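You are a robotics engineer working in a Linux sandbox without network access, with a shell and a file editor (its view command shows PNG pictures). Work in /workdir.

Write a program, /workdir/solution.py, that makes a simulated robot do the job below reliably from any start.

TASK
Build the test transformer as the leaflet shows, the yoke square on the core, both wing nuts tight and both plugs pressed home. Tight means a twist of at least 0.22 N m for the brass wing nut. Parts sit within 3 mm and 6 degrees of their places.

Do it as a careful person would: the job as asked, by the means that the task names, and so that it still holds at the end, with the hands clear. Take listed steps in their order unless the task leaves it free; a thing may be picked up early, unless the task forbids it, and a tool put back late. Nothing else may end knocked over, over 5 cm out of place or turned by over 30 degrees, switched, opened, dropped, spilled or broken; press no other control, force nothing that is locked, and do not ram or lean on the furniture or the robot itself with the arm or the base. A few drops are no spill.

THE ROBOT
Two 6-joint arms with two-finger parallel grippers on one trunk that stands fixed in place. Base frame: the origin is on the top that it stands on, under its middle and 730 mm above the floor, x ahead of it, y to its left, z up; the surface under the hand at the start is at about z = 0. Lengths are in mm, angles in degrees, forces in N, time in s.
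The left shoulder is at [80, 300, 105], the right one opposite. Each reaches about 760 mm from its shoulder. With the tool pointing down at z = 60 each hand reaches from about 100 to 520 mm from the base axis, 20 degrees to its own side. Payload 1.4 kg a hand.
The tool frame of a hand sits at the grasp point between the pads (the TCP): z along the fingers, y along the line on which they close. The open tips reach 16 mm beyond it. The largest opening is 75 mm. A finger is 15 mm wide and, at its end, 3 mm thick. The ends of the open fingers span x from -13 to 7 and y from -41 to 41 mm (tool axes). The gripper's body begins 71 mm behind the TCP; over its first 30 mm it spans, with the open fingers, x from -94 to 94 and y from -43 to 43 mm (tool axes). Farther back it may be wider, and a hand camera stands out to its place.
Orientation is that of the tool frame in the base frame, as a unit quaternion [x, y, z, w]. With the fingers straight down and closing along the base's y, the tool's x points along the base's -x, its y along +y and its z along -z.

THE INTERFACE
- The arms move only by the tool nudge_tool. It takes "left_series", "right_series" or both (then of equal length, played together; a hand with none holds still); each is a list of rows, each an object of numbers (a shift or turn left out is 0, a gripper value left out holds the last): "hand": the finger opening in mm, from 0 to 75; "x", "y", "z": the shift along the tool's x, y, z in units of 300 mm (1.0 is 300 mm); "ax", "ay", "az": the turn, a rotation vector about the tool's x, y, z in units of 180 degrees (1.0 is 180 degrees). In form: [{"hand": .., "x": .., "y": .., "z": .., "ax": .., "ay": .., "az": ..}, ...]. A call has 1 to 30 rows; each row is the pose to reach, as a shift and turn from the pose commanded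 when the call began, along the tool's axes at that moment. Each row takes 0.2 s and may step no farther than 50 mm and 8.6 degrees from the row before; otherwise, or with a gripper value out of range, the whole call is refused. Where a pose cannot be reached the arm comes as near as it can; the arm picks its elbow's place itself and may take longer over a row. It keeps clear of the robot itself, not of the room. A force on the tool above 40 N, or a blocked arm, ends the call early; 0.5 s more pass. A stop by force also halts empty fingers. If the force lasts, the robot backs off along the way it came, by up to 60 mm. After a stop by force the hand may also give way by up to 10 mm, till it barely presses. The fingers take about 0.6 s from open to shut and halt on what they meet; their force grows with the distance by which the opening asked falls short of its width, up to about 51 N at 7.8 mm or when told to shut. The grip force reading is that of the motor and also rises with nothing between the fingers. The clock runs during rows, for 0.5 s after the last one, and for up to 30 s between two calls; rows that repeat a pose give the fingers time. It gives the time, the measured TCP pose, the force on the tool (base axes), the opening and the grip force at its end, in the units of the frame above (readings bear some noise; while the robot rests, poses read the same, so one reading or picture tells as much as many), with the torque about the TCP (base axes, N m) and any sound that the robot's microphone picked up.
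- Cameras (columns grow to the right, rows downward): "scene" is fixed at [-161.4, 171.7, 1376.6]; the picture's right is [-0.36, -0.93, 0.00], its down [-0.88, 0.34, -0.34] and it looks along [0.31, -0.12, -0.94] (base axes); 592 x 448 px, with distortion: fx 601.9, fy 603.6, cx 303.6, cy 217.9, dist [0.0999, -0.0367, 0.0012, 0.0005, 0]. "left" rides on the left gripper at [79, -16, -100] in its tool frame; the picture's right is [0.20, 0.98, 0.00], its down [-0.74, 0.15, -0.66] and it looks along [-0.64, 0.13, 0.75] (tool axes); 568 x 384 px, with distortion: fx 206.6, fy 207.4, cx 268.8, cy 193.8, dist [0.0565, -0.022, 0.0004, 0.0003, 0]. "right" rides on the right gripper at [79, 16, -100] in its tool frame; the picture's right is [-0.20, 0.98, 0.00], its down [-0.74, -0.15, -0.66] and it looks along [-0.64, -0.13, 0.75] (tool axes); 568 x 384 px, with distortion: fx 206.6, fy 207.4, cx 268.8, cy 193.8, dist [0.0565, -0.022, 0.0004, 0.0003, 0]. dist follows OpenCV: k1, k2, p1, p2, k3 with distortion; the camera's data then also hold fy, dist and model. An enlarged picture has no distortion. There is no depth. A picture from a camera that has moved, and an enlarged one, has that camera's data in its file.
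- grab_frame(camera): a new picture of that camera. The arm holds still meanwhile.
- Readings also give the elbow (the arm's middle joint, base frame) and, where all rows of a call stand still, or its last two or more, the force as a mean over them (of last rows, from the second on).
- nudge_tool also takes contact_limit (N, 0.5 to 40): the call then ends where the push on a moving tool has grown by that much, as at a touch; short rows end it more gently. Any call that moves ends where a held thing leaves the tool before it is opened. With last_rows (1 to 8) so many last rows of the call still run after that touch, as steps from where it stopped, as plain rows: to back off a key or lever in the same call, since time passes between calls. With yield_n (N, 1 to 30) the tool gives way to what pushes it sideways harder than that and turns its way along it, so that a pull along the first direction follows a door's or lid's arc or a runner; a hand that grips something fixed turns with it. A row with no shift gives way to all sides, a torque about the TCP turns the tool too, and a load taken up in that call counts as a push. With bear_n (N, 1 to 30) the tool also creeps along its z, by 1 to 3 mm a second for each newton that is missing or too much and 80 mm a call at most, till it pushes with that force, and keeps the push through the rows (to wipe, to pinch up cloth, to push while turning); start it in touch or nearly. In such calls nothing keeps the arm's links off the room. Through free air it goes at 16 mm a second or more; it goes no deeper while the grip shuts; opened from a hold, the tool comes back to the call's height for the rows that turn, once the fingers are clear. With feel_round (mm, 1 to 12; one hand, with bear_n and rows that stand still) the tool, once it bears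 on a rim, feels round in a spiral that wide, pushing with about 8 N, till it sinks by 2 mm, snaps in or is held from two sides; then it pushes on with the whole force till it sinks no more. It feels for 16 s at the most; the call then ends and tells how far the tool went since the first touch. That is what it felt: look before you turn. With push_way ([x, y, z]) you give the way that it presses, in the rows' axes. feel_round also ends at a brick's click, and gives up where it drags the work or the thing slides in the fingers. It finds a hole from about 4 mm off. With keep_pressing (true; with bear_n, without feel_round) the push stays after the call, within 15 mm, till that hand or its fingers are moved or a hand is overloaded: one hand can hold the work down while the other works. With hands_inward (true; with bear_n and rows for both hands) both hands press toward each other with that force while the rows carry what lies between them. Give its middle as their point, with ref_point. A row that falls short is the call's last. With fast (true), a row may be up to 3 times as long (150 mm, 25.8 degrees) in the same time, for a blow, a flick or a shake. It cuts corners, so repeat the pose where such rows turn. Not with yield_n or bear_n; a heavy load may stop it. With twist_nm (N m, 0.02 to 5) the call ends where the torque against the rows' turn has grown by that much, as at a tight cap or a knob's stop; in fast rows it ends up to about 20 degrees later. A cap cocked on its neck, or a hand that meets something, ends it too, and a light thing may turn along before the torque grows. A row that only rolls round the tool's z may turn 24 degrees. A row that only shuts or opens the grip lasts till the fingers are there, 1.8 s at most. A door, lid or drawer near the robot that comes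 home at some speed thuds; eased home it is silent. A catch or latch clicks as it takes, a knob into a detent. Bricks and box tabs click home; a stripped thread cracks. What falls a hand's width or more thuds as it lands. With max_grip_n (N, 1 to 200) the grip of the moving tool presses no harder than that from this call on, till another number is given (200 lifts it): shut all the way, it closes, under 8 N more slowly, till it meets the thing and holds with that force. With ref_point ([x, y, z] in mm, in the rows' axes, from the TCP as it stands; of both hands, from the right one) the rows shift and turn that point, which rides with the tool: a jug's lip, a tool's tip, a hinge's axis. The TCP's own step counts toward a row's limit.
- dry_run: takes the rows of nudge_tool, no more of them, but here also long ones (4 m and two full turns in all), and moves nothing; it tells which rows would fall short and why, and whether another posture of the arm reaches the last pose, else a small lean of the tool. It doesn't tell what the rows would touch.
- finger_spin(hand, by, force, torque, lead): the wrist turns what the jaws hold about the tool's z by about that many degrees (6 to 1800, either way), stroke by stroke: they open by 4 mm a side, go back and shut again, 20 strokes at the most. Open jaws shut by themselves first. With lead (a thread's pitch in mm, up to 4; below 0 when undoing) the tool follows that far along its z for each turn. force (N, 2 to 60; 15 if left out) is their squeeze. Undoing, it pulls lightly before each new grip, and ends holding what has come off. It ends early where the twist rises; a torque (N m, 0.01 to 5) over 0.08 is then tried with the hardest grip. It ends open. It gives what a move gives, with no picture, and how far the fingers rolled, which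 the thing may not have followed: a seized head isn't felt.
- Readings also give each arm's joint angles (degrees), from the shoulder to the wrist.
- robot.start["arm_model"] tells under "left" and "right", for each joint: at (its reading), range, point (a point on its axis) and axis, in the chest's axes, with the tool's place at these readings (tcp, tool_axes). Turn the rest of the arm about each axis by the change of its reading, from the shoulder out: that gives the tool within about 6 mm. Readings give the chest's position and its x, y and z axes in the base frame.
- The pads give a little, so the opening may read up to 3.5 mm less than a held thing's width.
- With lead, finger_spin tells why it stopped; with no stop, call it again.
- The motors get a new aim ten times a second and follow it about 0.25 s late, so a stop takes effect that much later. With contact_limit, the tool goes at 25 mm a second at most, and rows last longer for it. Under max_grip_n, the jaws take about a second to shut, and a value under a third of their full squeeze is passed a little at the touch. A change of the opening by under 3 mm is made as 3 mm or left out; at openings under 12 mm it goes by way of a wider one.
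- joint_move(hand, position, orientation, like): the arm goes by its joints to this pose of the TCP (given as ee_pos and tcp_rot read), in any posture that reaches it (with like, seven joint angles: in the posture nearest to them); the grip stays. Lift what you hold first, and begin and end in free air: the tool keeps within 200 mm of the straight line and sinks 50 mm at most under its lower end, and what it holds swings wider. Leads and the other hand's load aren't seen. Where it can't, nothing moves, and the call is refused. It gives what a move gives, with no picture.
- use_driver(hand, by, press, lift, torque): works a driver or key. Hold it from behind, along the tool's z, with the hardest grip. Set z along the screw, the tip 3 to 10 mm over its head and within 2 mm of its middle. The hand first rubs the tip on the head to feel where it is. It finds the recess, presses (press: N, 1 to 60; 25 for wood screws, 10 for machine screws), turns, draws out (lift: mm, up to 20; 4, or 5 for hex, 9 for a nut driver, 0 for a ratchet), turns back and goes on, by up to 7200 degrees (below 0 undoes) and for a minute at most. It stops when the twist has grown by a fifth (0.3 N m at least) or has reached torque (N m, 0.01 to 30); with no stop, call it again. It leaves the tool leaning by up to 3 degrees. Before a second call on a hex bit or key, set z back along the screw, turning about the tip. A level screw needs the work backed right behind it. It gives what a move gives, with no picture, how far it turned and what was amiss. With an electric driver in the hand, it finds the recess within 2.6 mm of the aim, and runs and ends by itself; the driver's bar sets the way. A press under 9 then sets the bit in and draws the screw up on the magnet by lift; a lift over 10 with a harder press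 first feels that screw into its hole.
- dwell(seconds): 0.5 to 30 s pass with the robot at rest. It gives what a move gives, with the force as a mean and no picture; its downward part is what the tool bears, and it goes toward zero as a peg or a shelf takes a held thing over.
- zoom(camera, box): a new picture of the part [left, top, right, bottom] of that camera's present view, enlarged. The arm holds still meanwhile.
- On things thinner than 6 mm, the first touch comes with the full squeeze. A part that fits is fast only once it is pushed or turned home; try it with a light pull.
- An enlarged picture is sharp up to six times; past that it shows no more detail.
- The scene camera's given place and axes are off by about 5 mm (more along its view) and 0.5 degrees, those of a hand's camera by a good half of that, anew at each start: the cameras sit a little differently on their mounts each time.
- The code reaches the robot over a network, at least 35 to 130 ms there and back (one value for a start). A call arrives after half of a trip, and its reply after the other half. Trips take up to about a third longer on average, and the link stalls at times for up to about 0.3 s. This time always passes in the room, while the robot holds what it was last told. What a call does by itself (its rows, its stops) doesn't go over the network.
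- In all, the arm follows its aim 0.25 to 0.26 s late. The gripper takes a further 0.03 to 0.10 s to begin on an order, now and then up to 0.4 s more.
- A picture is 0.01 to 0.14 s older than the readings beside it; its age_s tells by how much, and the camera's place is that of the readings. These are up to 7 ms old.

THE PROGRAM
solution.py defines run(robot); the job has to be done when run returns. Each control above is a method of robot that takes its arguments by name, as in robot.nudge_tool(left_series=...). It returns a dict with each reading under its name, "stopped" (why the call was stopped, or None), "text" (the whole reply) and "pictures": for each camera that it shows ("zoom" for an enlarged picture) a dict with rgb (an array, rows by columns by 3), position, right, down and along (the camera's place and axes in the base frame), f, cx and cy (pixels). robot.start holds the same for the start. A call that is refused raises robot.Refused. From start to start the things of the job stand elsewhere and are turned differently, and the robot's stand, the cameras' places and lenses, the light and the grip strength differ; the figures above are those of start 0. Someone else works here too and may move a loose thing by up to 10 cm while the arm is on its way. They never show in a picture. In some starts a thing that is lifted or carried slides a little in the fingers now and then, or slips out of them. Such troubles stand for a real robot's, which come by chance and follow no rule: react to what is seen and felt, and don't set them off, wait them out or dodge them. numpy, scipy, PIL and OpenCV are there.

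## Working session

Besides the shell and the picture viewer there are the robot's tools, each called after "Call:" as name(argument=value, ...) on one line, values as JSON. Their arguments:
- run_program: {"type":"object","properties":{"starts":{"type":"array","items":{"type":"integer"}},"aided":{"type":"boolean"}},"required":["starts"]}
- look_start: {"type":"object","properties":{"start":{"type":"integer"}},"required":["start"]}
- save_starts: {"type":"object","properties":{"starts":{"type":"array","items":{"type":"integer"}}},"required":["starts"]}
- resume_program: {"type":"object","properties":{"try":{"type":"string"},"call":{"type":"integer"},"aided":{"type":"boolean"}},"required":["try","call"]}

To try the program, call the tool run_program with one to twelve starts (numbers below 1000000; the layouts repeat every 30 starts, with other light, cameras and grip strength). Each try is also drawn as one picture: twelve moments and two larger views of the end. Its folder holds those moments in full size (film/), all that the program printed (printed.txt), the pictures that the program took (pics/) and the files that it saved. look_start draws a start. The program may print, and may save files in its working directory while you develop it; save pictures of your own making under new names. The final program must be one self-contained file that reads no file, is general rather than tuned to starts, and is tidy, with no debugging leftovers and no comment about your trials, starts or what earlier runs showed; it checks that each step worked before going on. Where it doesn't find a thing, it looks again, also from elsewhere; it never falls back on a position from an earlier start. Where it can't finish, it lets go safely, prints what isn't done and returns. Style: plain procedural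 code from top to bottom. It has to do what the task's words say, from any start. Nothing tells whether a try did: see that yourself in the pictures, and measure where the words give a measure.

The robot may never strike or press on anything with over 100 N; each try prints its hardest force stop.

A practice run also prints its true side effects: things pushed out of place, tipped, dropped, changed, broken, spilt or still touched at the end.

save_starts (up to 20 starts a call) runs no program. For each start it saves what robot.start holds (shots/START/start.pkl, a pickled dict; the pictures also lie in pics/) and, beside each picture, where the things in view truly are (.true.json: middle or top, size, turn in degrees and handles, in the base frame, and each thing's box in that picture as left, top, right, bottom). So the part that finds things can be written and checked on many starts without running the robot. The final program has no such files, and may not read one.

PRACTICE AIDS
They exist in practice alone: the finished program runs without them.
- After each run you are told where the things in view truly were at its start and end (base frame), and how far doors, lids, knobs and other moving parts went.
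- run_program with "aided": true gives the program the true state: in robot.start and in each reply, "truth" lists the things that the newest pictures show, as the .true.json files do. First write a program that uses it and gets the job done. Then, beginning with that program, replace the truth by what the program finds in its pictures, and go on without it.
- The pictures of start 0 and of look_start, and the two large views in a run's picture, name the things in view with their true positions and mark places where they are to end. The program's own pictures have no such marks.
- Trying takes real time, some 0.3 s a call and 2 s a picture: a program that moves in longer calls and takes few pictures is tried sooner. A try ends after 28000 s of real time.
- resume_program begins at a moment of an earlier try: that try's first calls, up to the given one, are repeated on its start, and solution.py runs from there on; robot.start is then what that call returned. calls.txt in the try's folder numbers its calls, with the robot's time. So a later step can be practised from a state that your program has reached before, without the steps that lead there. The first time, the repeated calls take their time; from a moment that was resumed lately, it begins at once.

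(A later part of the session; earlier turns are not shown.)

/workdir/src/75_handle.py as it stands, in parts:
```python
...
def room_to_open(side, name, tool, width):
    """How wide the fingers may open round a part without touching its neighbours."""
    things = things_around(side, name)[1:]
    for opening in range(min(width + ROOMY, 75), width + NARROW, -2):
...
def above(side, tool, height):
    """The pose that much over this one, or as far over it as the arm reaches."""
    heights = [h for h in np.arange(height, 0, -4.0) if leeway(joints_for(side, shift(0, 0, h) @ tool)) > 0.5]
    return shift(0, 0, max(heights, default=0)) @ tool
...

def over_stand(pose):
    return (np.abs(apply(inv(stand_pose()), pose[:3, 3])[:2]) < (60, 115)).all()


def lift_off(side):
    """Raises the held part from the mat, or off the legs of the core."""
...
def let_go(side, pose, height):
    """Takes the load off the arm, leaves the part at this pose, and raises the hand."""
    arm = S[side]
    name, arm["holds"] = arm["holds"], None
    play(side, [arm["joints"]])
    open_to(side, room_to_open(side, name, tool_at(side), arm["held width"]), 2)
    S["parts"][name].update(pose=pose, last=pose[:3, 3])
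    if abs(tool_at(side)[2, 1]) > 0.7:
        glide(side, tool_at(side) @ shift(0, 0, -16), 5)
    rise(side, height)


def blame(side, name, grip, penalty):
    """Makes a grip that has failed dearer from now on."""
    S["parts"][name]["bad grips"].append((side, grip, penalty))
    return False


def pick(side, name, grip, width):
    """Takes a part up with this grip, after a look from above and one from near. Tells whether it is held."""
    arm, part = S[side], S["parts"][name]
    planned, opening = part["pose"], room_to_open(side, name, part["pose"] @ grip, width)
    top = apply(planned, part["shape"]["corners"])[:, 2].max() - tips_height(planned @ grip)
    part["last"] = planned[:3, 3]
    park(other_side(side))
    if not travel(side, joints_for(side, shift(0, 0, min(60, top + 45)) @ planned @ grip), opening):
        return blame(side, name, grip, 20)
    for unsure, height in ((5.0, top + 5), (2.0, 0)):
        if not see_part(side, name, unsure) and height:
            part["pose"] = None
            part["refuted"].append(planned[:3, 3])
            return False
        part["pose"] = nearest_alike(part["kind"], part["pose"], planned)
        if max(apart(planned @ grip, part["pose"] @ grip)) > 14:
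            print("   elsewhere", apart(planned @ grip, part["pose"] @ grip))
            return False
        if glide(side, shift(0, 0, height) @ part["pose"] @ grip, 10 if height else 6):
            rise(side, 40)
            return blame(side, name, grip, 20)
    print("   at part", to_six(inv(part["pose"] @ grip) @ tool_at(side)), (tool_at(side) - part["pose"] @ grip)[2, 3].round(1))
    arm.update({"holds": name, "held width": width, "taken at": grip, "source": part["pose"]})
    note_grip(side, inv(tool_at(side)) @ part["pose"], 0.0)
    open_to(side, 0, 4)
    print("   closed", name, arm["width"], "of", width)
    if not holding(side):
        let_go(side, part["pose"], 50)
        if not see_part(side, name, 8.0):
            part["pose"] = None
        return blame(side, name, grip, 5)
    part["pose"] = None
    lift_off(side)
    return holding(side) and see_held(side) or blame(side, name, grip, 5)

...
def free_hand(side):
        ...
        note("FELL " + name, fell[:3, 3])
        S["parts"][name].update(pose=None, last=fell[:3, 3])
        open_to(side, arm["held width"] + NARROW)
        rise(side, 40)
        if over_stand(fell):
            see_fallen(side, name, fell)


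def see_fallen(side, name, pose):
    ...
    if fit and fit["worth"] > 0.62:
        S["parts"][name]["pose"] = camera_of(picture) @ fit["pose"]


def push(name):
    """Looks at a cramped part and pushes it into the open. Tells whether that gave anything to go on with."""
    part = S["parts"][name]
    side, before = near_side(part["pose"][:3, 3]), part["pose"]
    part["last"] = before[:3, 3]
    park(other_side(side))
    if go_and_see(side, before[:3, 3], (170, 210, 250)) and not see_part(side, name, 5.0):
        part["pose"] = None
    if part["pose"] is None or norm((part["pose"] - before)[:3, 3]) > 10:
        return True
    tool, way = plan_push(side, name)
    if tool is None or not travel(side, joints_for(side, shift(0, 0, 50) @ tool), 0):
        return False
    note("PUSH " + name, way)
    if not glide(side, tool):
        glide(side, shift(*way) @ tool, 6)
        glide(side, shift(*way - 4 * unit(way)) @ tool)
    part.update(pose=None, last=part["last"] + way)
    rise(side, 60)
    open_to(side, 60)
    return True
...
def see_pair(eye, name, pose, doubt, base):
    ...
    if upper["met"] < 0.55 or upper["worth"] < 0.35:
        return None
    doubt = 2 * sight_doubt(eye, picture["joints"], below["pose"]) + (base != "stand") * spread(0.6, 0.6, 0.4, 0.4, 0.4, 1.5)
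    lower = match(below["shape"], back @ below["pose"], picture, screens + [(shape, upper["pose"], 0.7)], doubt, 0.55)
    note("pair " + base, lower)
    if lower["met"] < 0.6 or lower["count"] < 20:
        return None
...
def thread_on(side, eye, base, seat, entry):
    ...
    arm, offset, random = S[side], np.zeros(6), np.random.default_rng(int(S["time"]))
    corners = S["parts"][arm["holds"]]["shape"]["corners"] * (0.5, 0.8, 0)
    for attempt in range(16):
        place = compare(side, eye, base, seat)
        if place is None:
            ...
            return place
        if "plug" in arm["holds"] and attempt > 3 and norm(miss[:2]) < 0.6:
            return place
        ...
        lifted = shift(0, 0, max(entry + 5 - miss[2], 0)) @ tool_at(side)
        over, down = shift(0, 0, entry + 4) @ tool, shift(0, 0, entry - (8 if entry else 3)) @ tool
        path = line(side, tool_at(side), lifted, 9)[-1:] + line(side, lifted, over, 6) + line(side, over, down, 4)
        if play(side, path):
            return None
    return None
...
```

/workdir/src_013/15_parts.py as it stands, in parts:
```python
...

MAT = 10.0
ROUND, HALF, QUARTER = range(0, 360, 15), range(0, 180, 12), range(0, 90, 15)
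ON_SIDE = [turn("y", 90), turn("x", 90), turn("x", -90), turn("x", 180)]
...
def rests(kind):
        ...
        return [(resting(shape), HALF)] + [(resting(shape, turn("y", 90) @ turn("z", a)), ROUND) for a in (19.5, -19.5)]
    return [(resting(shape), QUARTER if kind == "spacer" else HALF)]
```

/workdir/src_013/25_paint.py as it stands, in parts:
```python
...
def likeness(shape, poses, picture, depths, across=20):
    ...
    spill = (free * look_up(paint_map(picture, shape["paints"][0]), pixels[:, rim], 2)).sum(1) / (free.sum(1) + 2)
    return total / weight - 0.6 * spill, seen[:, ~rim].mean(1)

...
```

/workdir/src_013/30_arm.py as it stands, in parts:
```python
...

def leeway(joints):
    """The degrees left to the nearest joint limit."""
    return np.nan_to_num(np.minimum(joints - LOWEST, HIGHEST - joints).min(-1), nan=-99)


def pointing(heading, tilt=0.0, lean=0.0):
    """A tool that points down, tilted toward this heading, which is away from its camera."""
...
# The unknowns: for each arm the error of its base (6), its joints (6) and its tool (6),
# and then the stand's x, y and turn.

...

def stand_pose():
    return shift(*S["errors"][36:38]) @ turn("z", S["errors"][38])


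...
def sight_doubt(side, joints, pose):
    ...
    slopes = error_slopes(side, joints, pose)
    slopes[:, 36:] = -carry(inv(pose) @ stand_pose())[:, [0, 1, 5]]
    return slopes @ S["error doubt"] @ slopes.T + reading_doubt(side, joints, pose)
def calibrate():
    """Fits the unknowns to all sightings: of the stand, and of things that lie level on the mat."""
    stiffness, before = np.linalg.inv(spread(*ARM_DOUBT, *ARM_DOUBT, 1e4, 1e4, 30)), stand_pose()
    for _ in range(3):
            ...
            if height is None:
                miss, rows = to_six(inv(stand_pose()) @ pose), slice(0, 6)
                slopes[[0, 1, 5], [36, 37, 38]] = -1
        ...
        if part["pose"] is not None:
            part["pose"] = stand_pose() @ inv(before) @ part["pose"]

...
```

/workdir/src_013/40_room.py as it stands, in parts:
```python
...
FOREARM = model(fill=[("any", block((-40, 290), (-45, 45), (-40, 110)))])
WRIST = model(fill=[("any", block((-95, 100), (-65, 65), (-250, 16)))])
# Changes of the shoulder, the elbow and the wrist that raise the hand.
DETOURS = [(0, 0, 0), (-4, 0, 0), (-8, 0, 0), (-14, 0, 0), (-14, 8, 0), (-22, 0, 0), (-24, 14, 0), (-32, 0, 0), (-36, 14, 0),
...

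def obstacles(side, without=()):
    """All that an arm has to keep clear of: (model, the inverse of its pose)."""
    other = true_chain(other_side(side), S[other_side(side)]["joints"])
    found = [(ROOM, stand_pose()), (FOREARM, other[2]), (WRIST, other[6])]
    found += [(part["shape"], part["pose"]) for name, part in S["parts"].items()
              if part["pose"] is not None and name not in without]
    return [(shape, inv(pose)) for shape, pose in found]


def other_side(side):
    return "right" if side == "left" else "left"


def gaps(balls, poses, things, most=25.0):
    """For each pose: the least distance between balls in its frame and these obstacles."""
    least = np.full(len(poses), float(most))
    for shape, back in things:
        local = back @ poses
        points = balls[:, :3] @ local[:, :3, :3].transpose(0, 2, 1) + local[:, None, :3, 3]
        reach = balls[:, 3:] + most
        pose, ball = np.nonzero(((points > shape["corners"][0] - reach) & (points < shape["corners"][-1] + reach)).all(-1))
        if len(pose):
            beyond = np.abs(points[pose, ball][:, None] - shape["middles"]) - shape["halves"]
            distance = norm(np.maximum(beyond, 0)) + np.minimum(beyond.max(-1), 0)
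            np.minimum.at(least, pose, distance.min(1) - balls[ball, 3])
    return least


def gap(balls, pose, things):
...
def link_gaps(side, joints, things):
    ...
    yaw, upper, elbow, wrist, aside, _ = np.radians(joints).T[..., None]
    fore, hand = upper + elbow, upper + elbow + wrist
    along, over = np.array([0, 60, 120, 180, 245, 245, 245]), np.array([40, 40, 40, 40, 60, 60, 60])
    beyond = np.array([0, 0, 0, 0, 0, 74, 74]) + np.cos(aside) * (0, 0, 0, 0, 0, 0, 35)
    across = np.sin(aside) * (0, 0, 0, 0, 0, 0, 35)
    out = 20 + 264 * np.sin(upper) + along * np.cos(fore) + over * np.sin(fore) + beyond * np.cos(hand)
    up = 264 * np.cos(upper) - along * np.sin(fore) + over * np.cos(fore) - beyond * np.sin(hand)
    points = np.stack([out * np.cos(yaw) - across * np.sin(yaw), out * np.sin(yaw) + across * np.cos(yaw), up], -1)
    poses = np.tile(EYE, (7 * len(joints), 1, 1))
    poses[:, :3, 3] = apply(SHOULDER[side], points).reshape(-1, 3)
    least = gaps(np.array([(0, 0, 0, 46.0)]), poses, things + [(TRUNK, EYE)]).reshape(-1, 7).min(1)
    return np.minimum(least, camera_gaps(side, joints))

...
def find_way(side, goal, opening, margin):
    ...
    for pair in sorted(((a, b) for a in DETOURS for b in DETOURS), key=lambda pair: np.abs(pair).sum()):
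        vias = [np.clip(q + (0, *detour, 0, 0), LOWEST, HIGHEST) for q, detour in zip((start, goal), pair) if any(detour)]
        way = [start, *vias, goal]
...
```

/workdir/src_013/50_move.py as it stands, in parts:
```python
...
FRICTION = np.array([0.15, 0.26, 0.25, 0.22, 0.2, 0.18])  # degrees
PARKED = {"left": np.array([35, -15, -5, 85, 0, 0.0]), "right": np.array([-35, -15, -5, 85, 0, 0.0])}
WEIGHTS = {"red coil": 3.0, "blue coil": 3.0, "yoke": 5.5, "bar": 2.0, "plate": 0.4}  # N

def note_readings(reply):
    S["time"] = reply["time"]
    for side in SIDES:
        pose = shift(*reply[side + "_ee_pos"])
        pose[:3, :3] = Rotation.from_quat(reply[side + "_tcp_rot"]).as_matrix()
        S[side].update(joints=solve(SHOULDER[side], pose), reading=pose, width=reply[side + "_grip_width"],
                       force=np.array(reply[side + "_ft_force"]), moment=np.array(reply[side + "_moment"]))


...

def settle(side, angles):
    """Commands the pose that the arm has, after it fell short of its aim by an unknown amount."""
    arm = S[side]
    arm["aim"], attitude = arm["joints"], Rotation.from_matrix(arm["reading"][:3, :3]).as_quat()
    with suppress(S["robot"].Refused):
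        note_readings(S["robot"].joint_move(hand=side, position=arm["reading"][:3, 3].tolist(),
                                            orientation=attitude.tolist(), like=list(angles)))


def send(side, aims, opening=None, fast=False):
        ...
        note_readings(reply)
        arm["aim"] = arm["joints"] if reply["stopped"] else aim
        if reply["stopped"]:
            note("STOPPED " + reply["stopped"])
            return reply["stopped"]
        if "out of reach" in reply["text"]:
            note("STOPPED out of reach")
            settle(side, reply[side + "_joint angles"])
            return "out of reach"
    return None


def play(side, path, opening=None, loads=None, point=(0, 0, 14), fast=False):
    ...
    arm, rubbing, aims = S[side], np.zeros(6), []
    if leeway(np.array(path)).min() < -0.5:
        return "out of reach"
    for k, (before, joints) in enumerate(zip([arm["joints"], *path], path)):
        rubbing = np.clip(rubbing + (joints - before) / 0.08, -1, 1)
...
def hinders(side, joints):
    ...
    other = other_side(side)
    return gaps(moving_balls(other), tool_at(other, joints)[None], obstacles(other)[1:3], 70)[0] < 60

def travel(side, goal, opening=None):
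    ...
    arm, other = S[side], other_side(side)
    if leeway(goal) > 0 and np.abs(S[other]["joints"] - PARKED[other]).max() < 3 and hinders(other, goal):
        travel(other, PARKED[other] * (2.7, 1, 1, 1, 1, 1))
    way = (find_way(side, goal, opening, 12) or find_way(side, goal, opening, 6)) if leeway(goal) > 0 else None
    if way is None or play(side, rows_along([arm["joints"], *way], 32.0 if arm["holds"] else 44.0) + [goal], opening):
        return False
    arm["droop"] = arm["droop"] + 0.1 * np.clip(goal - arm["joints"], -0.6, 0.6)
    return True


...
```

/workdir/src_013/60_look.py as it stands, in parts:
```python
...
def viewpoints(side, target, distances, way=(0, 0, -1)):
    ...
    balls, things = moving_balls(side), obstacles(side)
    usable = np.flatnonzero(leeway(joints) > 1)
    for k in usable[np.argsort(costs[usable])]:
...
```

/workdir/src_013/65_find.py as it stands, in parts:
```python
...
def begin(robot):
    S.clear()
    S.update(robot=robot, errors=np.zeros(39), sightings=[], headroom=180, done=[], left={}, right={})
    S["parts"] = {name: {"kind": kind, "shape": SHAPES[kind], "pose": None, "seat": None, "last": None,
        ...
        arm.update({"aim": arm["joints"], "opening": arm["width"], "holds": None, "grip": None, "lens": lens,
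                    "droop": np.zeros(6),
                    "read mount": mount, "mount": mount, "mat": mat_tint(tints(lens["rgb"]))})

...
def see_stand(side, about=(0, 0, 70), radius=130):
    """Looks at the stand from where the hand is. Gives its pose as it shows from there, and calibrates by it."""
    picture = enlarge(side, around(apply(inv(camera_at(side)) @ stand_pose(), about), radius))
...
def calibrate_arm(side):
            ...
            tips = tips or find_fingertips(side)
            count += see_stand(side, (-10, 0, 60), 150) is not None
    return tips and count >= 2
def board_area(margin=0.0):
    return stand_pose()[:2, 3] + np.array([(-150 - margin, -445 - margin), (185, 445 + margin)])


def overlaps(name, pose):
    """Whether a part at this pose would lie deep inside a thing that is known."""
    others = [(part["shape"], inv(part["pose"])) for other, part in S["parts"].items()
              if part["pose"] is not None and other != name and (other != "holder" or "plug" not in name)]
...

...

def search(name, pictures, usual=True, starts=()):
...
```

```bash
cd /workdir && cat > /tmp/ed20.py <<'E'
exec(open('/tmp/ed1.py').read().split('# 1 match')[0])
# --- limits, board
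sub('30_arm.py','''def leeway(joints):
    """The degrees left to the nearest joint limit."""
    return np.nan_to_num(np.minimum(joints - LOWEST, HIGHEST - joints).min(-1), nan=-99)


''','')
sub('30_arm.py','''# and then the stand's x, y and turn.''','''# and then the x, y and turn of the board, whose origin is where the stand first stood.''')
sub('30_arm.py','''def stand_pose():
    return shift(*S["errors"][36:38]) @ turn("z", S["errors"][38])
''','''def limits(side):
    """The readings between which the joints stay off their stops, whatever their true angles are."""
    error = S["errors"][FIRST[side] + 6:FIRST[side] + 12]
    return LOWEST - np.minimum(error - 1, 0), HIGHEST - np.maximum(error + 1, 0)


def leeway(side, joints):
    """The degrees left to the nearest joint limit."""
    low, high = limits(side)
    return np.nan_to_num(np.minimum(joints - low, high - joints).min(-1), nan=-99)


def board_pose():
    return shift(*S["errors"][36:38]) @ turn("z", S["errors"][38])


def stand_pose():
    return board_pose() @ S["stand"]
''')
sub('30_arm.py','-carry(inv(pose) @ stand_pose())','-carry(inv(pose) @ board_pose())')
sub('30_arm.py','1e4, 1e4, 30)), stand_pose()','1e4, 1e4, 30)), board_pose()')
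sub('30_arm.py','to_six(inv(stand_pose()) @ pose), slice','to_six(inv(board_pose()) @ pose), slice')
sub('30_arm.py','part["pose"] = stand_pose() @ inv(before)','part["pose"] = board_pose() @ inv(before)')
# --- room
sub('40_room.py','''WRIST = model(fill=[("any", block((-95, 100), (-65, 65), (-250, 16)))])
''','''WRIST = model(fill=[("any", block((-35, 110), (-40, 40), (-40, 95)))])
HAND = model(fill=[("any", block((-95, 100), (-65, 65), (-250, 16)))])
''')
sub('40_room.py','''def obstacles(side, without=()):
    """All that an arm has to keep clear of: (model, the inverse of its pose)."""
    other = true_chain(other_side(side), S[other_side(side)]["joints"])
    found = [(ROOM, stand_pose()), (FOREARM, other[2]), (WRIST, other[6])]
    found += [(part["shape"], part["pose"]) for name, part in S["parts"].items()
              if part["pose"] is not None and name not in without]
    return [(shape, inv(pose)) for shape, pose in found]


def other_side(side):
    return "right" if side == "left" else "left"
''','''def other_side(side):
    return "right" if side == "left" else "left"


def things_around(but=None):
    """The room, and then all things in it but one, as obstacles: (model, the inverse of its pose)."""
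    return [(ROOM, inv(board_pose()))] + [(part["shape"], inv(part["pose"])) for name, part in S["parts"].items()
                                          if part["pose"] is not None and name != but]


def arm_obstacles(side):
    frames = true_chain(side, S[side]["joints"])
    return [(FOREARM, inv(frames[2])), (WRIST, inv(frames[3])), (HAND, inv(frames[6]))]


def obstacles(side):
    """All that an arm has to keep clear of."""
    return things_around() + arm_obstacles(other_side(side))
''')
sub('40_room.py','''    along, over = np.array([0, 60, 120, 180, 245, 245, 245]), np.array([40, 40, 40, 40, 60, 60, 60])
    beyond = np.array([0, 0, 0, 0, 0, 74, 74]) + np.cos(aside) * (0, 0, 0, 0, 0, 0, 35)
    across = np.sin(aside) * (0, 0, 0, 0, 0, 0, 35)
    out = 20 + 264 * np.sin(upper) + along * np.cos(fore) + over * np.sin(fore) + beyond * np.cos(hand)
    up = 264 * np.cos(upper) - along * np.sin(fore) + over * np.cos(fore) - beyond * np.sin(hand)
    points = np.stack([out * np.cos(yaw) - across * np.sin(yaw), out * np.sin(yaw) + across * np.cos(yaw), up], -1)
    poses = np.tile(EYE, (7 * len(joints), 1, 1))
    poses[:, :3, 3] = apply(SHOULDER[side], points).reshape(-1, 3)
    least = gaps(np.array([(0, 0, 0, 46.0)]), poses, things + [(TRUNK, EYE)]).reshape(-1, 7).min(1)
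''','''    on_forearm, on_wrist, on_hand = ARM_BALLS.T
    plane = 20 + (264j + (on_forearm + (on_wrist + on_hand * np.cos(aside)) * np.exp(-1j * wrist))
                  * np.exp(-1j * elbow)) * np.exp(-1j * upper)
    ground = (plane.real + 1j * on_hand * np.sin(aside)) * np.exp(1j * yaw)
    poses = np.tile(EYE, (plane.size, 1, 1))
    poses[:, :3, 3] = apply(SHOULDER[side], np.stack([ground.real, ground.imag, plane.imag], -1)).reshape(-1, 3)
    least = gaps(np.array([(0, 0, 0, 46.0)]), poses, things + [(TRUNK, EYE)]).reshape(plane.shape).min(1)
''')
sub('40_room.py','''    fore, hand = upper + elbow, upper + elbow + wrist
''','')
sub('40_room.py','''# Changes of the shoulder''','''# The middles of balls that cover an arm, as steps (ahead + 1j * up) along its forearm, its wrist and its hand.
ARM_BALLS = np.array([(x + 40j, 0, 0) for x in (0, 60, 120, 180)]
                     + [(245 + 60j, *steps) for steps in ((0, 0), (74, 0), (74 + 56j, 0), (74, 35))])
# Changes of the shoulder''')
sub('40_room.py','(0, *detour, 0, 0), LOWEST, HIGHEST)','(0, *detour, 0, 0), *limits(side))')
# --- moving
sub('50_move.py','-5, 85, 0','-5, 80, 0',2)
sub('50_move.py','"bar": 2.0, "plate": 0.4','"bar": 0.8, "plate": 0.2')
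sub('50_move.py','''    S["time"] = reply["time"]
''','''    S["time"], S["snapped"] = reply["time"], "heard: snap" in reply["text"]
''')
sub('50_move.py','''reading=pose, width=reply[side + "_grip_width"],
                       force=''','''reading=pose, angles=reply[side + "_joint angles"],
                       width=reply[side + "_grip_width"], force=''')
sub('50_move.py','''force=np.array(reply[side + "_ft_force"]), moment=np.array(reply[side + "_moment"]))''','''force=np.array(reply[side + "_ft_force"]),
                       twist=reply[side + "_moment"][2])''')
sub('50_move.py','''def settle(side, angles):
    """Commands the pose that the arm has, after it fell short of its aim by an unknown amount."""
    arm = S[side]
    arm["aim"], attitude = arm["joints"], Rotation.from_matrix(arm["reading"][:3, :3]).as_quat()
    with suppress(S["robot"].Refused):
        note_readings(S["robot"].joint_move(hand=side, position=arm["reading"][:3, 3].tolist(),
                                            orientation=attitude.tolist(), like=list(angles)))
''','''def settle(side):
    """Commands the pose that the arm has: rows count from the last command, and a stop leaves that unknown."""
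    arm = S[side]
    aim = np.clip(aim_for(side, arm["joints"]), LOWEST, HIGHEST)
    pose = chain(SHOULDER[side], aim)[6]
    with suppress(S["robot"].Refused):
        note_readings(S["robot"].joint_move(hand=side, position=pose[:3, 3].tolist(), like=list(arm["angles"]),
                                            orientation=Rotation.from_matrix(pose[:3, :3]).as_quat().tolist()))
        arm.update(aim=aim, adrift=False)
    note("SETTLE", side, not arm["adrift"], aim - arm["joints"])
''')
sub('50_move.py','''        arm["aim"] = arm["joints"] if reply["stopped"] else aim
        if reply["stopped"]:
            note("STOPPED " + reply["stopped"])
            return reply["stopped"]
        if "out of reach" in reply["text"]:
            note("STOPPED out of reach")
            settle(side, reply[side + "_joint angles"])
            return "out of reach"
    return None
''','''        arm["aim"] = aim
        if reply["stopped"] or "out of reach" in reply["text"]:
            note("STOPPED " + (reply["stopped"] or "out of reach"))
            arm.update(aim=arm["joints"], adrift=True)
            return reply["stopped"] or "out of reach"
    return None
''')
sub('50_move.py','''    if leeway(np.array(path)).min() < -0.5:
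        return "out of reach"
''','''    if leeway(side, np.array(path)).min() < min(leeway(side, arm["joints"]), 0) - 0.5:
        return "out of reach"
    if arm["adrift"]:
        settle(side)
''')
sub('50_move.py','tool_at(other, joints)[None], obstacles(other)[1:3], 70)','tool_at(other, joints)[None], arm_obstacles(side), 70)')
sub('50_move.py','''    if leeway(goal) > 0 and np.abs(S[other]["joints"] - PARKED[other]).max() < 3 and hinders(other, goal):
        travel(other, PARKED[other] * (2.7, 1, 1, 1, 1, 1))
    way = (find_way(side, goal, opening, 12) or find_way(side, goal, opening, 6)) if leeway(goal) > 0 else None
    if way is None or play(side, rows_along([arm["joints"], *way], 32.0 if arm["holds"] else 44.0) + [goal], opening):
        return False
    arm["droop"] = arm["droop"] + 0.1 * np.clip(goal - arm["joints"], -0.6, 0.6)
    return True
''','''    if leeway(side, goal) < 0:
        return False
    if parked(other) and hinders(other, goal):
        travel(other, PARKED[other] * (2.7, 1, 1, 1, 1, 1))
    way = find_way(side, goal, opening, 12) or find_way(side, goal, opening, 6)
    if way is None or play(side, rows_along([arm["joints"], *way], 32.0 if arm["holds"] else 44.0) + [goal], opening):
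        return False
    if np.abs(goal - arm["joints"]).max() > 2.2:
        note("ASTRAY", side, goal - arm["joints"])
        arm["adrift"] = True
        return not play(side, rows_along([arm["joints"], goal])) and np.abs(goal - arm["joints"]).max() < 4
    arm["droop"] = arm["droop"] + 0.1 * np.clip(goal - arm["joints"], -0.6, 0.6)
    return True


def parked(side):
    return np.abs(S[side]["joints"] - PARKED[side]).max() < 3


def park(side):
    return parked(side) or travel(side, PARKED[side])
''')
sub('60_look.py','leeway(joints) > 1','leeway(side, joints) > 1')
# --- finding
sub('65_find.py','''def park(side):
    return np.abs(S[side]["joints"] - PARKED[side]).max() < 3 or travel(side, PARKED[side])


''','')
sub('65_find.py','errors=np.zeros(39), sightings=[],','errors=np.zeros(39), stand=EYE, sightings=[],')
sub('65_find.py','''                    "droop": np.zeros(6),
                    "read mount": mount, "mount": mount, "mat"''','''                    "droop": np.zeros(6), "adrift": False, "read mount": mount, "mount": mount,
                    "mat"''')
sub('65_find.py','''    """Looks at the stand from where the hand is. Gives its pose as it shows from there, and calibrates by it."""''','''    """Looks at the stand from where the hand is, and calibrates by it. Tells whether it showed."""''')
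sub('65_find.py','''        return None
    S["sightings"].append((side, picture["joints"], fit["pose"], np.linalg.inv(fit["information"] + 1e-3 * np.eye(6)), None))
    calibrate()
    return camera_of(picture) @ fit["pose"]
''','''        return False
    doubt = np.linalg.inv(fit["information"] + 1e-3 * np.eye(6))
    S["sightings"].append((side, picture["joints"], fit["pose"] @ inv(S["stand"]), doubt, None))
    calibrate()
    return True


def follow_stand(side):
    """Looks whether the stand has been moved, with all that is on it, and notes that."""
    built = {name: part for name, part in S["parts"].items() if part["seat"] is not None}
    middle, shape = apply(stand_pose(), (-10, 0, 50)), built["stand"]["shape"]
    if not (park(other_side(side)) and go_and_see(side, middle, (300, 260, 230), unit(np.array((6, 0, -8))))):
        return
    picture = enlarge(side, around(apply(inv(camera_at(side)), middle), 190))
    camera, screens, fits = camera_of(picture), screens_for(picture, built), []
    found = guesses(shape, [(EYE, range(-40, 41, 10))], picture, camera, depth_map(picture, screens), board_area(60))
    for _, pose, step in [(1, stand_pose(), 6), *sorted(found, key=lambda guess: -guess[0])[:4]]:
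        for unsure in (step, 2):
            mounted = [(part["shape"], inv(camera) @ pose @ part["seat"], 0.7) for part in built.values()
                       if part["shape"] is not shape]
            fit = match(shape, inv(camera) @ pose, picture, screens + mounted,
                        planar_doubt(shape, pose, unsure, unsure, 2, 0.6, 0.6, unsure / 2), 0.7)
            pose = level(camera @ fit["pose"], 0)
        fits.append((fit["met"] * min(1, fit["count"] / 100), pose))
    met, pose = max(fits, key=lambda entry: entry[0])
    note("FOLLOW STAND", met, miss_of(pose, stand_pose()))
    if met > 0.65 and (np.array(apart(pose, stand_pose())) > (3.5, 1.5)).any():
        S["stand"] = inv(board_pose()) @ pose
        for part in built.values():
            part["pose"] = pose @ part["seat"]
''')
sub('65_find.py','see_stand(side, (-10, 0, 60), 150) is not None','see_stand(side, (-10, 0, 60), 150)')
sub('65_find.py','return stand_pose()[:2, 3] + np.array([(-150','return board_pose()[:2, 3] + np.array([(-150')
sub('65_find.py','''    others = [(part["shape"], inv(part["pose"])) for other, part in S["parts"].items()
              if part["pose"] is not None and other != name and (other != "holder" or "plug" not in name)]
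''','''    others = things_around("holder" if "plug" in name else None)[1:]
''')
sub('65_find.py','''def search(name, pictures, usual=True, starts=()):''','''def search(name, pictures, usual=True, starts=(), floor=MAT):''')
sub('65_find.py','''    ways = rests(part["kind"])[:1 + small + (part["kind"] == "nut")] if usual else rests(part["kind"])
    part["pose"] = None
    for picture in pictures:
        screens = screens_for(picture)
''','''    ways = rests(part["kind"])[:1 + small + (part["kind"] == "nut")] if usual else rests(part["kind"]) + odd_rests(part["kind"])
    ways, part["pose"] = [(shift(0, 0, floor - MAT) @ rest, turns) for rest, turns in ways], None
    for picture in pictures:
        screens = screens_for(picture, ["stand"] * (floor > MAT))
''')
sub('65_find.py','''these places on the board, given from the stand."""''','''these places on the board."""''')
sub('65_find.py','target = apply(stand_pose(), (x, y, MAT))','target = apply(board_pose(), (x, y, MAT))')
sub('65_find.py','''def near_side(point):
    return "left" if point[1] > stand_pose()[1, 3] else "right"
''','''def near_side(pose):
    return "left" if pose[1, 3] > stand_pose()[1, 3] else "right"


def over_stand(pose):
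    return (np.abs(apply(inv(stand_pose()), pose[:3, 3])[:2]) < (60, 115)).all()
''')
s=open('src/65_find.py').read();a=s.index('def find(name):');b=s.index('def grip_doubt');open('src/65_find.py','w').write(s[:a]+s[b:])
sub('15_parts.py','''    return [(resting(shape), QUARTER if kind == "spacer" else HALF)]
''','''    return [(resting(shape), QUARTER if kind == "spacer" else HALF)]


def odd_rests(kind):
    """How else a part may end up: on its head, or with a wing on something."""
    leaning = [turn("y", 90) @ turn("z", angle) for angle in (50, -50)]
    odd = {"nut": [turn("x", 180), *leaning], "bridging plug": [turn("x", 180)]}
    return [(resting(SHAPES[kind], attitude), ROUND) for attitude in odd.get(kind, [])]
''')
sub('15_parts.py','MAT = 10.0\n','MAT, FOOT = 10.0, 28.4  # the heights of the board\'s mat and of the stand\'s foot\n')
sub('25_paint.py','seen[:, ~rim].mean(1)','seen[:, ~rim].sum(1) / max((~rim).sum(), 1)')
# --- grips
sub('70_grips.py','[(0.5, 12.5)]','[(0.5, 13.3)]')
sub('70_grips.py','''    return tuple(np.array(column) for column in zip(*rows))
''','''    tools, widths, costs = (np.array(column) for column in zip(*rows))
    return tools, widths, costs + 15 * tools[:, 1, 2] ** 2 * (kind == "lying nut")  # aslant, a finger wedges between the wings
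''')
sub('70_grips.py','leeway(joints_for(side','leeway(side, joints_for(side')
sub('70_grips.py','''def things_around(side, name):
    """The obstacles for planning: the other arm will make way."""
    things = obstacles(side, [name])
    return things[:1] + things[3:]


''','')
sub('70_grips.py','''    over_mat = abs(start[1, 3] - stand_pose()[1, 3]) < 425
''','''    over_mat = ((start[:2, 3] > board_area(-20)[0]) & (start[:2, 3] < board_area(-20)[1])).all()
''')
sub('70_grips.py','''    costs += np.reshape(goal_costs, (-1, 1))
''','''    if part["kind"] in SMALL and entry < 10:  # from straight above, a part hides the stud or the sockets
        costs += 0.8 * np.maximum(overlook - 116, 0)
    costs += np.reshape(goal_costs, (-1, 1))
''')
sub('70_grips.py','shift(0, 0, -16), widths[grip] + NARROW, things, (0, 25))','shift(0, 0, -16), widths[grip] + ROOMY, things, (0, 25))')
sub('70_grips.py','np.array([stand_pose() @ shift(x, y, 25)','np.array([board_pose() @ shift(x, y, 25)')
sub('70_grips.py','''        leans = np.array([30, -30, 35, -35] * 24)
        stops = [shift(*spot, 2) @ turn("z", k // 4 * 15) @ resting(part["shape"], turn("y", lean))
                 for k, lean in enumerate(leans)]
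        return np.array(stops), np.abs(leans) - 30.0
''','''        stops = [shift(*spot, 2) @ turn("z", angle) @ resting(part["shape"], turn("y", lean))
                 for angle in ROUND for lean in (30, -30)]
        return np.array(stops), np.zeros(len(stops))
''')
sub('70_grips.py','''[:2], MAT + 5) @ turns''','''[:2], height) @ turns''')
sub('70_grips.py','''    funnel = ''','''    height = max(middle[2] + outline[:, 2].min(), MAT if over_mat(part["pose"]) else 0) + 5
    funnel = ''')
sub('70_grips.py','''    over_mat = ((start[:2, 3] > board_area(-20)[0]) & (start[:2, 3] < board_area(-20)[1])).all()
''','')
sub('70_grips.py','(not over_mat)','(not over_mat(start))')
sub('65_find.py','''def overlaps(name''','''def over_mat(pose):
    low, high = board_area(-20)
    return ((low < pose[:2, 3]) & (pose[:2, 3] < high)).all()


def overlaps(name''')
sub('70_grips.py','MAT if over_mat(part["pose"]) else 0) + 5','MAT) + 5')
for f in('70_grips.py','75_handle.py','80_nuts.py'):
    s=open('src/'+f).read()
    s=re.sub(r'things_around\((side|"left"), ','things_around(',s).replace('leeway(joints_for(side','leeway(side, joints_for(side')
    open('src/'+f,'w').write(s)
# --- handling
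sub('75_handle.py','''def over_stand(pose):
    return (np.abs(apply(inv(stand_pose()), pose[:3, 3])[:2]) < (60, 115)).all()


''','')
sub('75_handle.py','''    """Takes the load off the arm, leaves the part at this pose, and raises the hand."""
    arm = S[side]
    name, arm["holds"] = arm["holds"], None
    play(side, [arm["joints"]])
    open_to(side, room_to_open(side, name, tool_at(side), arm["held width"]), 2)
    S["parts"][name].update(pose=pose, last=pose[:3, 3])
    if abs(tool_at(side)[2, 1]) > 0.7:
        glide(side, tool_at(side) @ shift(0, 0, -16), 5)
    rise(side, height)
''','''    """Takes the load off the arm, leaves the part at this pose, and raises the hand.

    A nut that was held by its hub may stay wedged on a finger. It then counts as held again.
    """
    arm = S[side]
    name, arm["holds"] = arm["holds"], None
    by_hub, tipping = arm["held width"] == HUB, abs(tool_at(side)[2, 1]) > 0.7
    play(side, [arm["joints"]])
    open_to(side, HUB + ROOMY if by_hub and tipping else room_to_open(side, name, tool_at(side), arm["held width"]), 2)
    S["parts"][name].update(pose=pose, last=pose)
    if tipping:
        glide(side, tool_at(side) @ shift(0, 0, -16), 5)
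    if not rise(side, height) and by_hub and not open_to(side, 0) and arm["width"] > HUB - 5:
        note("WEDGED", arm["width"])
        arm["holds"], S["parts"][name]["pose"] = name, None
''')
sub('70_grips.py','''ALONG_X, ALONG_Y, ALONG_Z = turn("z", 90), EYE, turn("x", 90)
''','''ALONG_X, ALONG_Y, ALONG_Z = turn("z", 90), EYE, turn("x", 90)
HUB = 11  # the height of a nut's hub
''')
sub('70_grips.py','@ ALONG_Z, 11, 0)','@ ALONG_Z, HUB, 0)')
sub('75_handle.py','''    part["last"] = planned[:3, 3]
''','''    part["last"] = planned
''')
sub('75_handle.py','''        if not see_part(side, name, 8.0):
            part["pose"] = None
''','''        if arm["holds"] or not see_part(side, name, 8.0):
            part["pose"] = None
''')
sub('75_handle.py','return holding(side) and see_held(side) or blame','return holding(side) and (see_held(side) or width == HUB) or blame')
sub('75_handle.py','update(pose=None, last=fell[:3, 3])','update(pose=None, last=fell)')
sub('75_handle.py','''        if over_stand(fell):
            see_fallen(side, name, fell)
''','')
sub('75_handle.py','''        S["parts"][name]["pose"] = camera_of(picture) @ fit["pose"]


''','''        S["parts"][name]["pose"] = camera_of(picture) @ fit["pose"]


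def find(name):
    """Looks for a part round where it last was, and then all over the board. Tells whether it was found."""
    part = S["parts"][name]
    if (last := part["last"]) is not None:
        side, (x, y, _) = near_side(last), apply(inv(board_pose()), last[:3, 3])
        for eye in (side, other_side(side)) if over_stand(last) else ():
            if part["pose"] is None and park(other_side(eye)) and watch(eye, name, last):
                see_fallen(eye, name, last)
        for place in ((x, y), (x - 60, y + 40), (x + 60, y - 40)):
            if part["pose"] is None and park(other_side(side)):
                pictures = survey(side, [np.clip(place, (-90, -400), (110, 400))])
                if not search(name, pictures, False) and over_stand(last):
                    search(name, pictures, False, floor=FOOT)
    for aside in (0, 45):
        if part["pose"] is None:
            look_round(False, aside)
    return part["pose"] is not None


''')
sub('75_handle.py','''    """Looks at a cramped part and pushes it into the open. Tells whether that gave anything to go on with."""
    part = S["parts"][name]
    side, before = near_side(part["pose"][:3, 3]), part["pose"]
    part["last"] = before[:3, 3]
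    park(other_side(side))
    if go_and_see(side, before[:3, 3], (170, 210, 250)) and not see_part(side, name, 5.0):
        part["pose"] = None
    if part["pose"] is None or norm((part["pose"] - before)[:3, 3]) > 10:
        return True
''','''    """Looks at an awkward part and pushes it into the open. Tells whether that gave anything to go on with."""
    part = S["parts"][name]
    side, before = near_side(part["pose"]), part["pose"]
    park(other_side(side))
    if go_and_see(side, before[:3, 3], (170, 210, 250)) and not see_part(side, name, 5.0):
        part["pose"] = before
    if norm((part["pose"] - before)[:3, 3]) > 10:
        return True
''')
sub('75_handle.py','last=part["last"] + way)','last=shift(*way) @ before)')
sub('75_handle.py','if lower["met"] < 0.6 or lower["count"] < 20:','if lower["met"] < 0.5 or lower["count"] < 18:')
sub('75_handle.py','''        over, down = shift(0, 0, entry + 4) @ tool, shift(0, 0, entry - (8 if entry else 3)) @ tool
        path = line(side, tool_at(side), lifted, 9)[-1:] + line(side, lifted, over, 6) + line(side, over, down, 4)
        if play(side, path):
''','''        over, down = shift(0, 0, entry + 4) @ tool, shift(0, 0, entry - depth) @ tool
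        path = line(side, tool_at(side), lifted, 9)[-1:] + line(side, lifted, over, 6) + line(side, over, down, 4)
        if play(side, path + path[-1:] * plug, loads=[downward(0)] * len(path) + [downward(1.5)], point=arm["grip"][:3, 3]):
''')
sub('75_handle.py','''* (0.5, 0.8, 0)
''','''* (0.5, 0.8, 0)
    depth, plug = np.interp(entry, (0, 7, 20), (3, 8, 10)), "plug" in arm["holds"]
''')
sub('75_handle.py','if "plug" in arm["holds"] and attempt > 3','if plug and attempt > 3')
# --- nuts and plugs
sub('80_nuts.py','def wing_grip(side, nut, roll):','def wing_grip(side, nut, roll, spare=1.5):')
sub('80_nuts.py','''    return tools[np.argmax(leeway(side, joints_for(side, shift(0, 0, 4) @ tools)) > 2)]''','''    return tools[np.argmax(joints_for(side, shift(0, 0, 4) @ tools)[:, 3] < limits(side)[1][3] - spare)]''')
sub('80_nuts.py','wing_grip(side, nut, roll))] * 5, [NUT_CLEAR] * 2 + [0] * 3)','wing_grip(side, nut, roll, 5.0))] * 6, [NUT_CLEAR] * 3 + [0] * 3)')
sub('80_nuts.py','''    first, angle, twists, most = tool_at(side), 0.0, [0.0], 0.0
''','''    first, force, angle, twists, most = tool_at(side), arm["force"], 0.0, [0.0], 0.0
''')
sub('80_nuts.py','''        twists.append(arm["moment"][2])
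''','''        if norm((arm["force"] - force)[:2]) > 12:  # the hand shoves the stand
            note("SHOVES", arm["force"], force)
            break
        twists.append(arm["twist"])
''')
sub('80_nuts.py','arm["moment"], arm["width"], arm["force"])','arm["twist"], arm["width"], arm["force"], "leeway %.1f" % leeway(side, arm["joints"]))')
sub('80_nuts.py','near_side(part["pose"][:3, 3]), part["pose"], None','near_side(part["pose"]), part["pose"], None')
sub('80_nuts.py','near_side(S["parts"][coil]["pose"][:3, 3])','near_side(S["parts"][coil]["pose"])')
sub('80_nuts.py','''        if height < 1.5:
''','''        if height < (0 if force < 12 else 2):
''')
sub('80_nuts.py','''    for force in (14, 24, 33, 42, 55):
''','''    for force in (24, 33, 42, 55):
''')
sub('80_nuts.py','''            if stopped:
                break
        else:
            lean_on(side, tool, (5, 0, 15), last, 0)
''','''            if stopped or S["snapped"]:
                break
        snapped = snapped or S["snapped"]
        if not stopped:
            lean_on(side, tool, (5, 0, 15), last, 0)
''')
sub('80_nuts.py','seen, before = inspect(eye, name, coil), np.inf','seen, before, snapped = inspect(eye, name, coil), np.inf, False')
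sub('80_nuts.py','''            if proud < 0.8 and before - proud < 0.4:
                return sits(name, seen, HOME)
            before = proud
    return before < 1.5 and seen is not None and sits(name, seen, HOME)
''','''            if (proud < 2.0 if snapped else proud < 0.8 and before - proud < 0.4):
                return True
            before = proud
    return seen is not None and before < (3.0 if snapped else 1.5)
''')
sub('80_nuts.py','''harder each time, till it is seen to be home.''','''harder each time, till it is heard and seen to be home.''')
# --- the job
sub('90_build.py','''    side, swapped = "right", False
    for _ in range(14):
''','''    side, swapped, misses = "right", False, 0
    for _ in range(24):
''')
sub('90_build.py','''        move, final = plan(name, goals, entry)
''','''        if part["kind"] in SMALL and misses > 3 and push(name):
            misses = 0
            continue
        move, final = plan(name, goals, entry)
''')
sub('90_build.py','''        if not pick(side, name, grip, width):
            note("WENT WRONG pick " + name)
''','''        misses = 0 if pick(side, name, grip, width) else misses + 1
        if misses:
            note("WENT WRONG pick " + name)
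''')
sub('90_build.py','''            blame(side, name, grip, 20 if holding(side) else 5)
            free_hand(side)
''','''            blame(side, name, grip, 20 if holding(side) else 5)
            free_hand(side)
            if final:
                follow_stand(side)
''')
E
python3 /tmp/ed20.py && sed -i 's/S\[side\]\["moment"\]/S[side]["twist"]/' src/*.py && ./mk.sh; cat w/dev.py | head -20; cat w/lint.py | head -20
```

```text
undefined snap in set_on
undefined snap in screw_down
undefined snap in press_home
undefined snap in fit_part
unused: []
twice: []
2302 solution.py
import os
os.environ['OMP_NUM_THREADS']=os.environ['OPENBLAS_NUM_THREADS']='1'
import glob,json,pickle,sys
import numpy as np
from PIL import Image
np.set_printoptions(precision=2,suppress=True,linewidth=170)
for f in sorted(glob.glob('/workdir/src/*.py')): exec(compile(open(f).read(),f,'exec'))
def cam_of(j):
    T=np.eye(4);R=np.array([j['right'],j['down'],j['along']]).T
    u,_,v=np.linalg.svd(R);T[:3,:3]=u@v;T[:3,3]=j['position'];return T
def load(f,mat=None):
    j=json.load(open(f[:-4]+'.json'));j['rgb']=np.array(Image.open(f).convert('RGB'))
    if 'dist' in j:
        K=np.array([[j['f'],0,j['cx']],[0,j['fy'],j['cy']],[0,0,1]]);K2=K.copy();K2[1,1]=j['f']
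        j['rgb']=cv2.undistort(j['rgb'],K,np.array(j['dist']),None,K2)
    p=prepare(j,mat_tint(tints(j['rgb'])) if mat is None else mat);p['cam']=cam_of(j);p['rgb']=j['rgb'];p['file']=f
    return p
def overlay(pic,items,screens=(),scale=2,gap=4):
    im=cv2.resize(pic['rgb'],None,fx=scale,fy=scale,interpolation=cv2.INTER_CUBIC)
    for k,(shape,pose) in enumerate(items):
import ast,sys,builtins,dis,types,collections
src=open('/workdir/solution.py').read();code=compile(src,'s','exec');G={};exec(code,G)
used=collections.Counter()
def walk(c,where):
    for i in dis.get_instructions(c):
        if i.opname in('LOAD_GLOBAL','LOAD_NAME'):
            used[i.argval]+=1
            if i.argval not in G and not hasattr(builtins,i.argval): print('undefined',i.argval,'in',where)
    for k in c.co_consts:
        if isinstance(k,types.CodeType): walk(k,k.co_name if where=='top' else where)
walk(code,'top')
print('unused:',[n for n in G if not used[n] and not n.startswith('__') and n!='run'])
defs=collections.Counter(n.name for n in ast.parse(src).body if isinstance(n,ast.FunctionDef));print('twice:',[n for n,k in defs.items() if k>1])
```

```bash
cd /workdir && python3 - <<'E'
s=open('w/full.py').read()
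s=s.replace("CAP_T,CAP_N=1150,620","CAP_T,CAP_N=1500,850")
s=s.replace("    if int(abs(robot.start['left_ee_pos'][0])*10)%2 and SWAP: STEPS[7:]=STEPS[9:]+STEPS[7:9];print('PLUGS FIRST')\n","")
a=s.index("        try:\n            r=robot.dwell");b=s.index("        builtins.print('\\n'.join")
s=s[:a]+s[b:]
s=s.replace("SWAP=True\n","").replace("'PLUGS'","'WEDGED','SHOVES','ASTRAY','FOLLOW'").replace("'HEARD',","'thud','crack',").replace("[-14:]","[-10:]").replace("l[:90]","l[:70]")
open('w/full.py','w').write(s)
s=open('w/smoke.py').read()
s=s.replace("if leeway(np.array(path)).min()<-.5:","if leeway(side,np.array(path)).min()<-.5:")
s=s.replace("""th=obstacles(side,[S.get('now')]);nm=['room','forearm','wrist']+[k""","""th=things_around(S.get('now'));oa=arm_obstacles(other_side(side));th=th[:1]+oa[:1]+oa[2:]+oa[1:2]+th[1:];nm=['room','forearm','hand','wrist']+[k""")
s=s.replace("arm['moment']=np.array([0,0,.5])","arm['twist']=.5;S['snapped']=True")
s=s.replace("shift(*(p['last']-TRUE[name][:3,3])*(1,1,0)*.85)","shift(*(p['last'][:3,3]-TRUE[name][:3,3])*(1,1,0)*.85)")
s=s.replace("see_stand=lambda*a:None","see_stand=lambda*a:None,follow_stand=lambda*a:None")
s=s.replace("world(n);S['headroom']=95;","world(n);S['errors'][[9,27]]=float(os.environ.get('E4',0));S['errors'][[11,29]]=float(os.environ.get('E6',0));S['headroom']=95;")
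s=s.replace("(33 if o==0 and 'nut' in S.get('now','') else o)","(33 if o==0 and 'nut' in S.get('now','') and tool_at(side)[2,3]>150 else o)")
open('w/smoke.py','w').write(s)
s=open('w/rp.py').read()
s=s.replace("    return k\n_L","    S.setdefault('stand',EYE)\n    for s in SIDES: S[s].setdefault('adrift',False)\n    return k\n_L")
open('w/rp.py','w').write(s)
E
cd w && (E4=3.5 E6=-3 timeout 570 python3 smoke.py 0 1 2 3 4 5 6 7 > /tmp/s1.txt 2>&1 & E4=0 E6=3 timeout 570 python3 smoke.py 8 9 10 11 12 13 14 15 > /tmp/s2.txt 2>&1; wait; cut -c1-400 /tmp/s1.txt /tmp/s2.txt)
```

```text
0 45s sim 409 
1 74s sim 429  |left nut: r~ 9>61, HIT room@glide -3, HIT right nut@glide -3, r 30>30
2 23s sim 378 
3 25s sim 369 
4 68s sim 445  |blue coil: r~ 10>10, r~ 5>5, r 35>35 |lamp plug: PUSH lamp plug, PUSH lamp plug, r~ 30>30, l 30>60
5 25s sim 386 
6 73s sim 442  |yoke: l 25>25, HIT hand@glide -1
7 73s sim 411 
8 70s sim 416 
9 42s sim 410 
10 27s sim 383 
11 84s sim 446  |yoke: l 25>25, HIT hand@glide -6 |right nut: PUSH right nut, r~ 4>61, r 20>20 |lamp plug: PUSH lamp plug, r~ 0>0, r 20>70
12 29s sim 387  |yoke: l 30>30, HIT hand@glide -4
13 25s sim 376  |yoke: l 15>15, HIT hand@thread_on -2, HIT hand@glide -3
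14 38s sim 394 
15 51s sim 419  |left nut: r~ 34>61, HIT holder@bear_down -2, l 20>20
```

```bash
cd /workdir/w && (E4=3.5 E6=3 timeout 575 python3 smoke.py 16 17 18 19 20 21 22 > /tmp/s1.txt 2>&1 & E4=2 E6=-3 timeout 575 python3 smoke.py 23 24 25 26 27 28 29 > /tmp/s2.txt 2>&1; wait; cut -c1-330 /tmp/s1.txt /tmp/s2.txt)
```

```text
16 79s sim 454  |blue coil: r~ 25>25, r~ 0>0, r 35>35 |right nut: PUSH right nut, HIT holder@glide -1, r~ 0>62, r 20>20 |lamp plug: PUSH lamp plug, l 35>55
17 68s sim 440  |right nut: PUSH right nut, r~ 34>61, r 20>20
18 83s sim 477  |bridging plug: PUSH bridging plug, r~ 10>10, r 45>45
19 53s sim 408 
20 67s sim 428 
21 53s sim 448  |left spacer: l 20>20, HIT red coil@glide -1 |bridging plug: PUSH bridging plug, r~ 0>0, l 35>55
22 24s sim 406  |yoke: l 30>30, HIT hand@glide -4 |bridging plug: PUSH bridging plug, r~ 0>0, l 25>65
23 25s sim 403  |yoke: l 30>30, HIT hand@glide -4
24 57s sim 390 
25 26s sim 409 
26 26s sim 411  |lamp plug: r~ 10>10, r 35>55, HIT right nut@travel -1
27 97s sim 464  |yoke: l 15>15, HIT hand@thread_on -10, HIT hand@glide -10 |left nut: r~ 34>61, HIT holder@bear_down -2, r 25>25 |lamp plug: r~ 40>40, r~ 5>5, r 50>40
28 25s sim 383  |yoke: l 25>25, HIT hand@glide -1 |bridging plug: r~ 5>5, r~ 10>10, r 45>45
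29 26s sim 409 
```

```bash
cd /workdir/w && cat > v7.py <<'E'
from rp import *
import dev,time
dev.note=lambda *a,**k:None
dev.print=lambda *a,**k:None
ims=[]
for run,calls in(('013_start13',(486,490,492,496,500,502)),('013_start3',(430,434,440))):
  for call in calls:
    state(run,call-1);s,side=feed(run,call);FITS.clear();t=time.time()
    for sd in SIDES: S[sd]['holds']=None
    name='left nut' if '13' in run[4:] else [n for n in('left nut','right nut') if S['parts'][n]['seat'] is None][0]
    S['parts'][name]['refuted']=[];pic=enlarge(side,around(np.array([0,0,100.]),10))
    ok=search(name,[pic],False);p=S['parts'][name]['pose']
    best=max(FITS,key=lambda f:f[1]['worth']) if FITS else None
    print(run,call,name,ok,'%.1fs'%(time.time()-t),best and '%.2f'%best[1]['worth'],None if p is None else (p[:3,3],'axis z %.2f wing z %.2f'%(p[2,2],p[2,1])))
    ims.append(cv2.resize(draw([best] if best else [],s,1),(426,288)))
Image.fromarray(np.vstack([np.hstack(ims[i:i+3]) for i in(0,3,6)])).save('a.png')
E
python3 v7.py
```

```text
013_start13 486 left nut False 2.4s 0.52 None
013_start13 490 left nut True 2.5s 0.59 (array([ 358.88, -335.88,   17.38]), 'axis z -0.02 wing z -0.33')
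013_start13 492 left nut False 2.2s 0.51 None
013_start13 496 left nut False 2.7s 0.48 None
013_start13 500 left nut False 2.0s 0.36 None
013_start13 502 left nut True 2.4s 0.64 (array([ 357.93, -335.57,   17.36]), 'axis z -0.00 wing z -0.33')
013_start3 430 left nut True 2.4s 0.65 (array([ 409.49, -249.92,   17.12]), 'axis z 0.00 wing z 0.33')
013_start3 434 left nut True 2.2s 0.61 (array([ 409.64, -246.48,   17.26]), 'axis z 0.02 wing z 0.32')
013_start3 440 left nut False 2.0s 0.35 None
```

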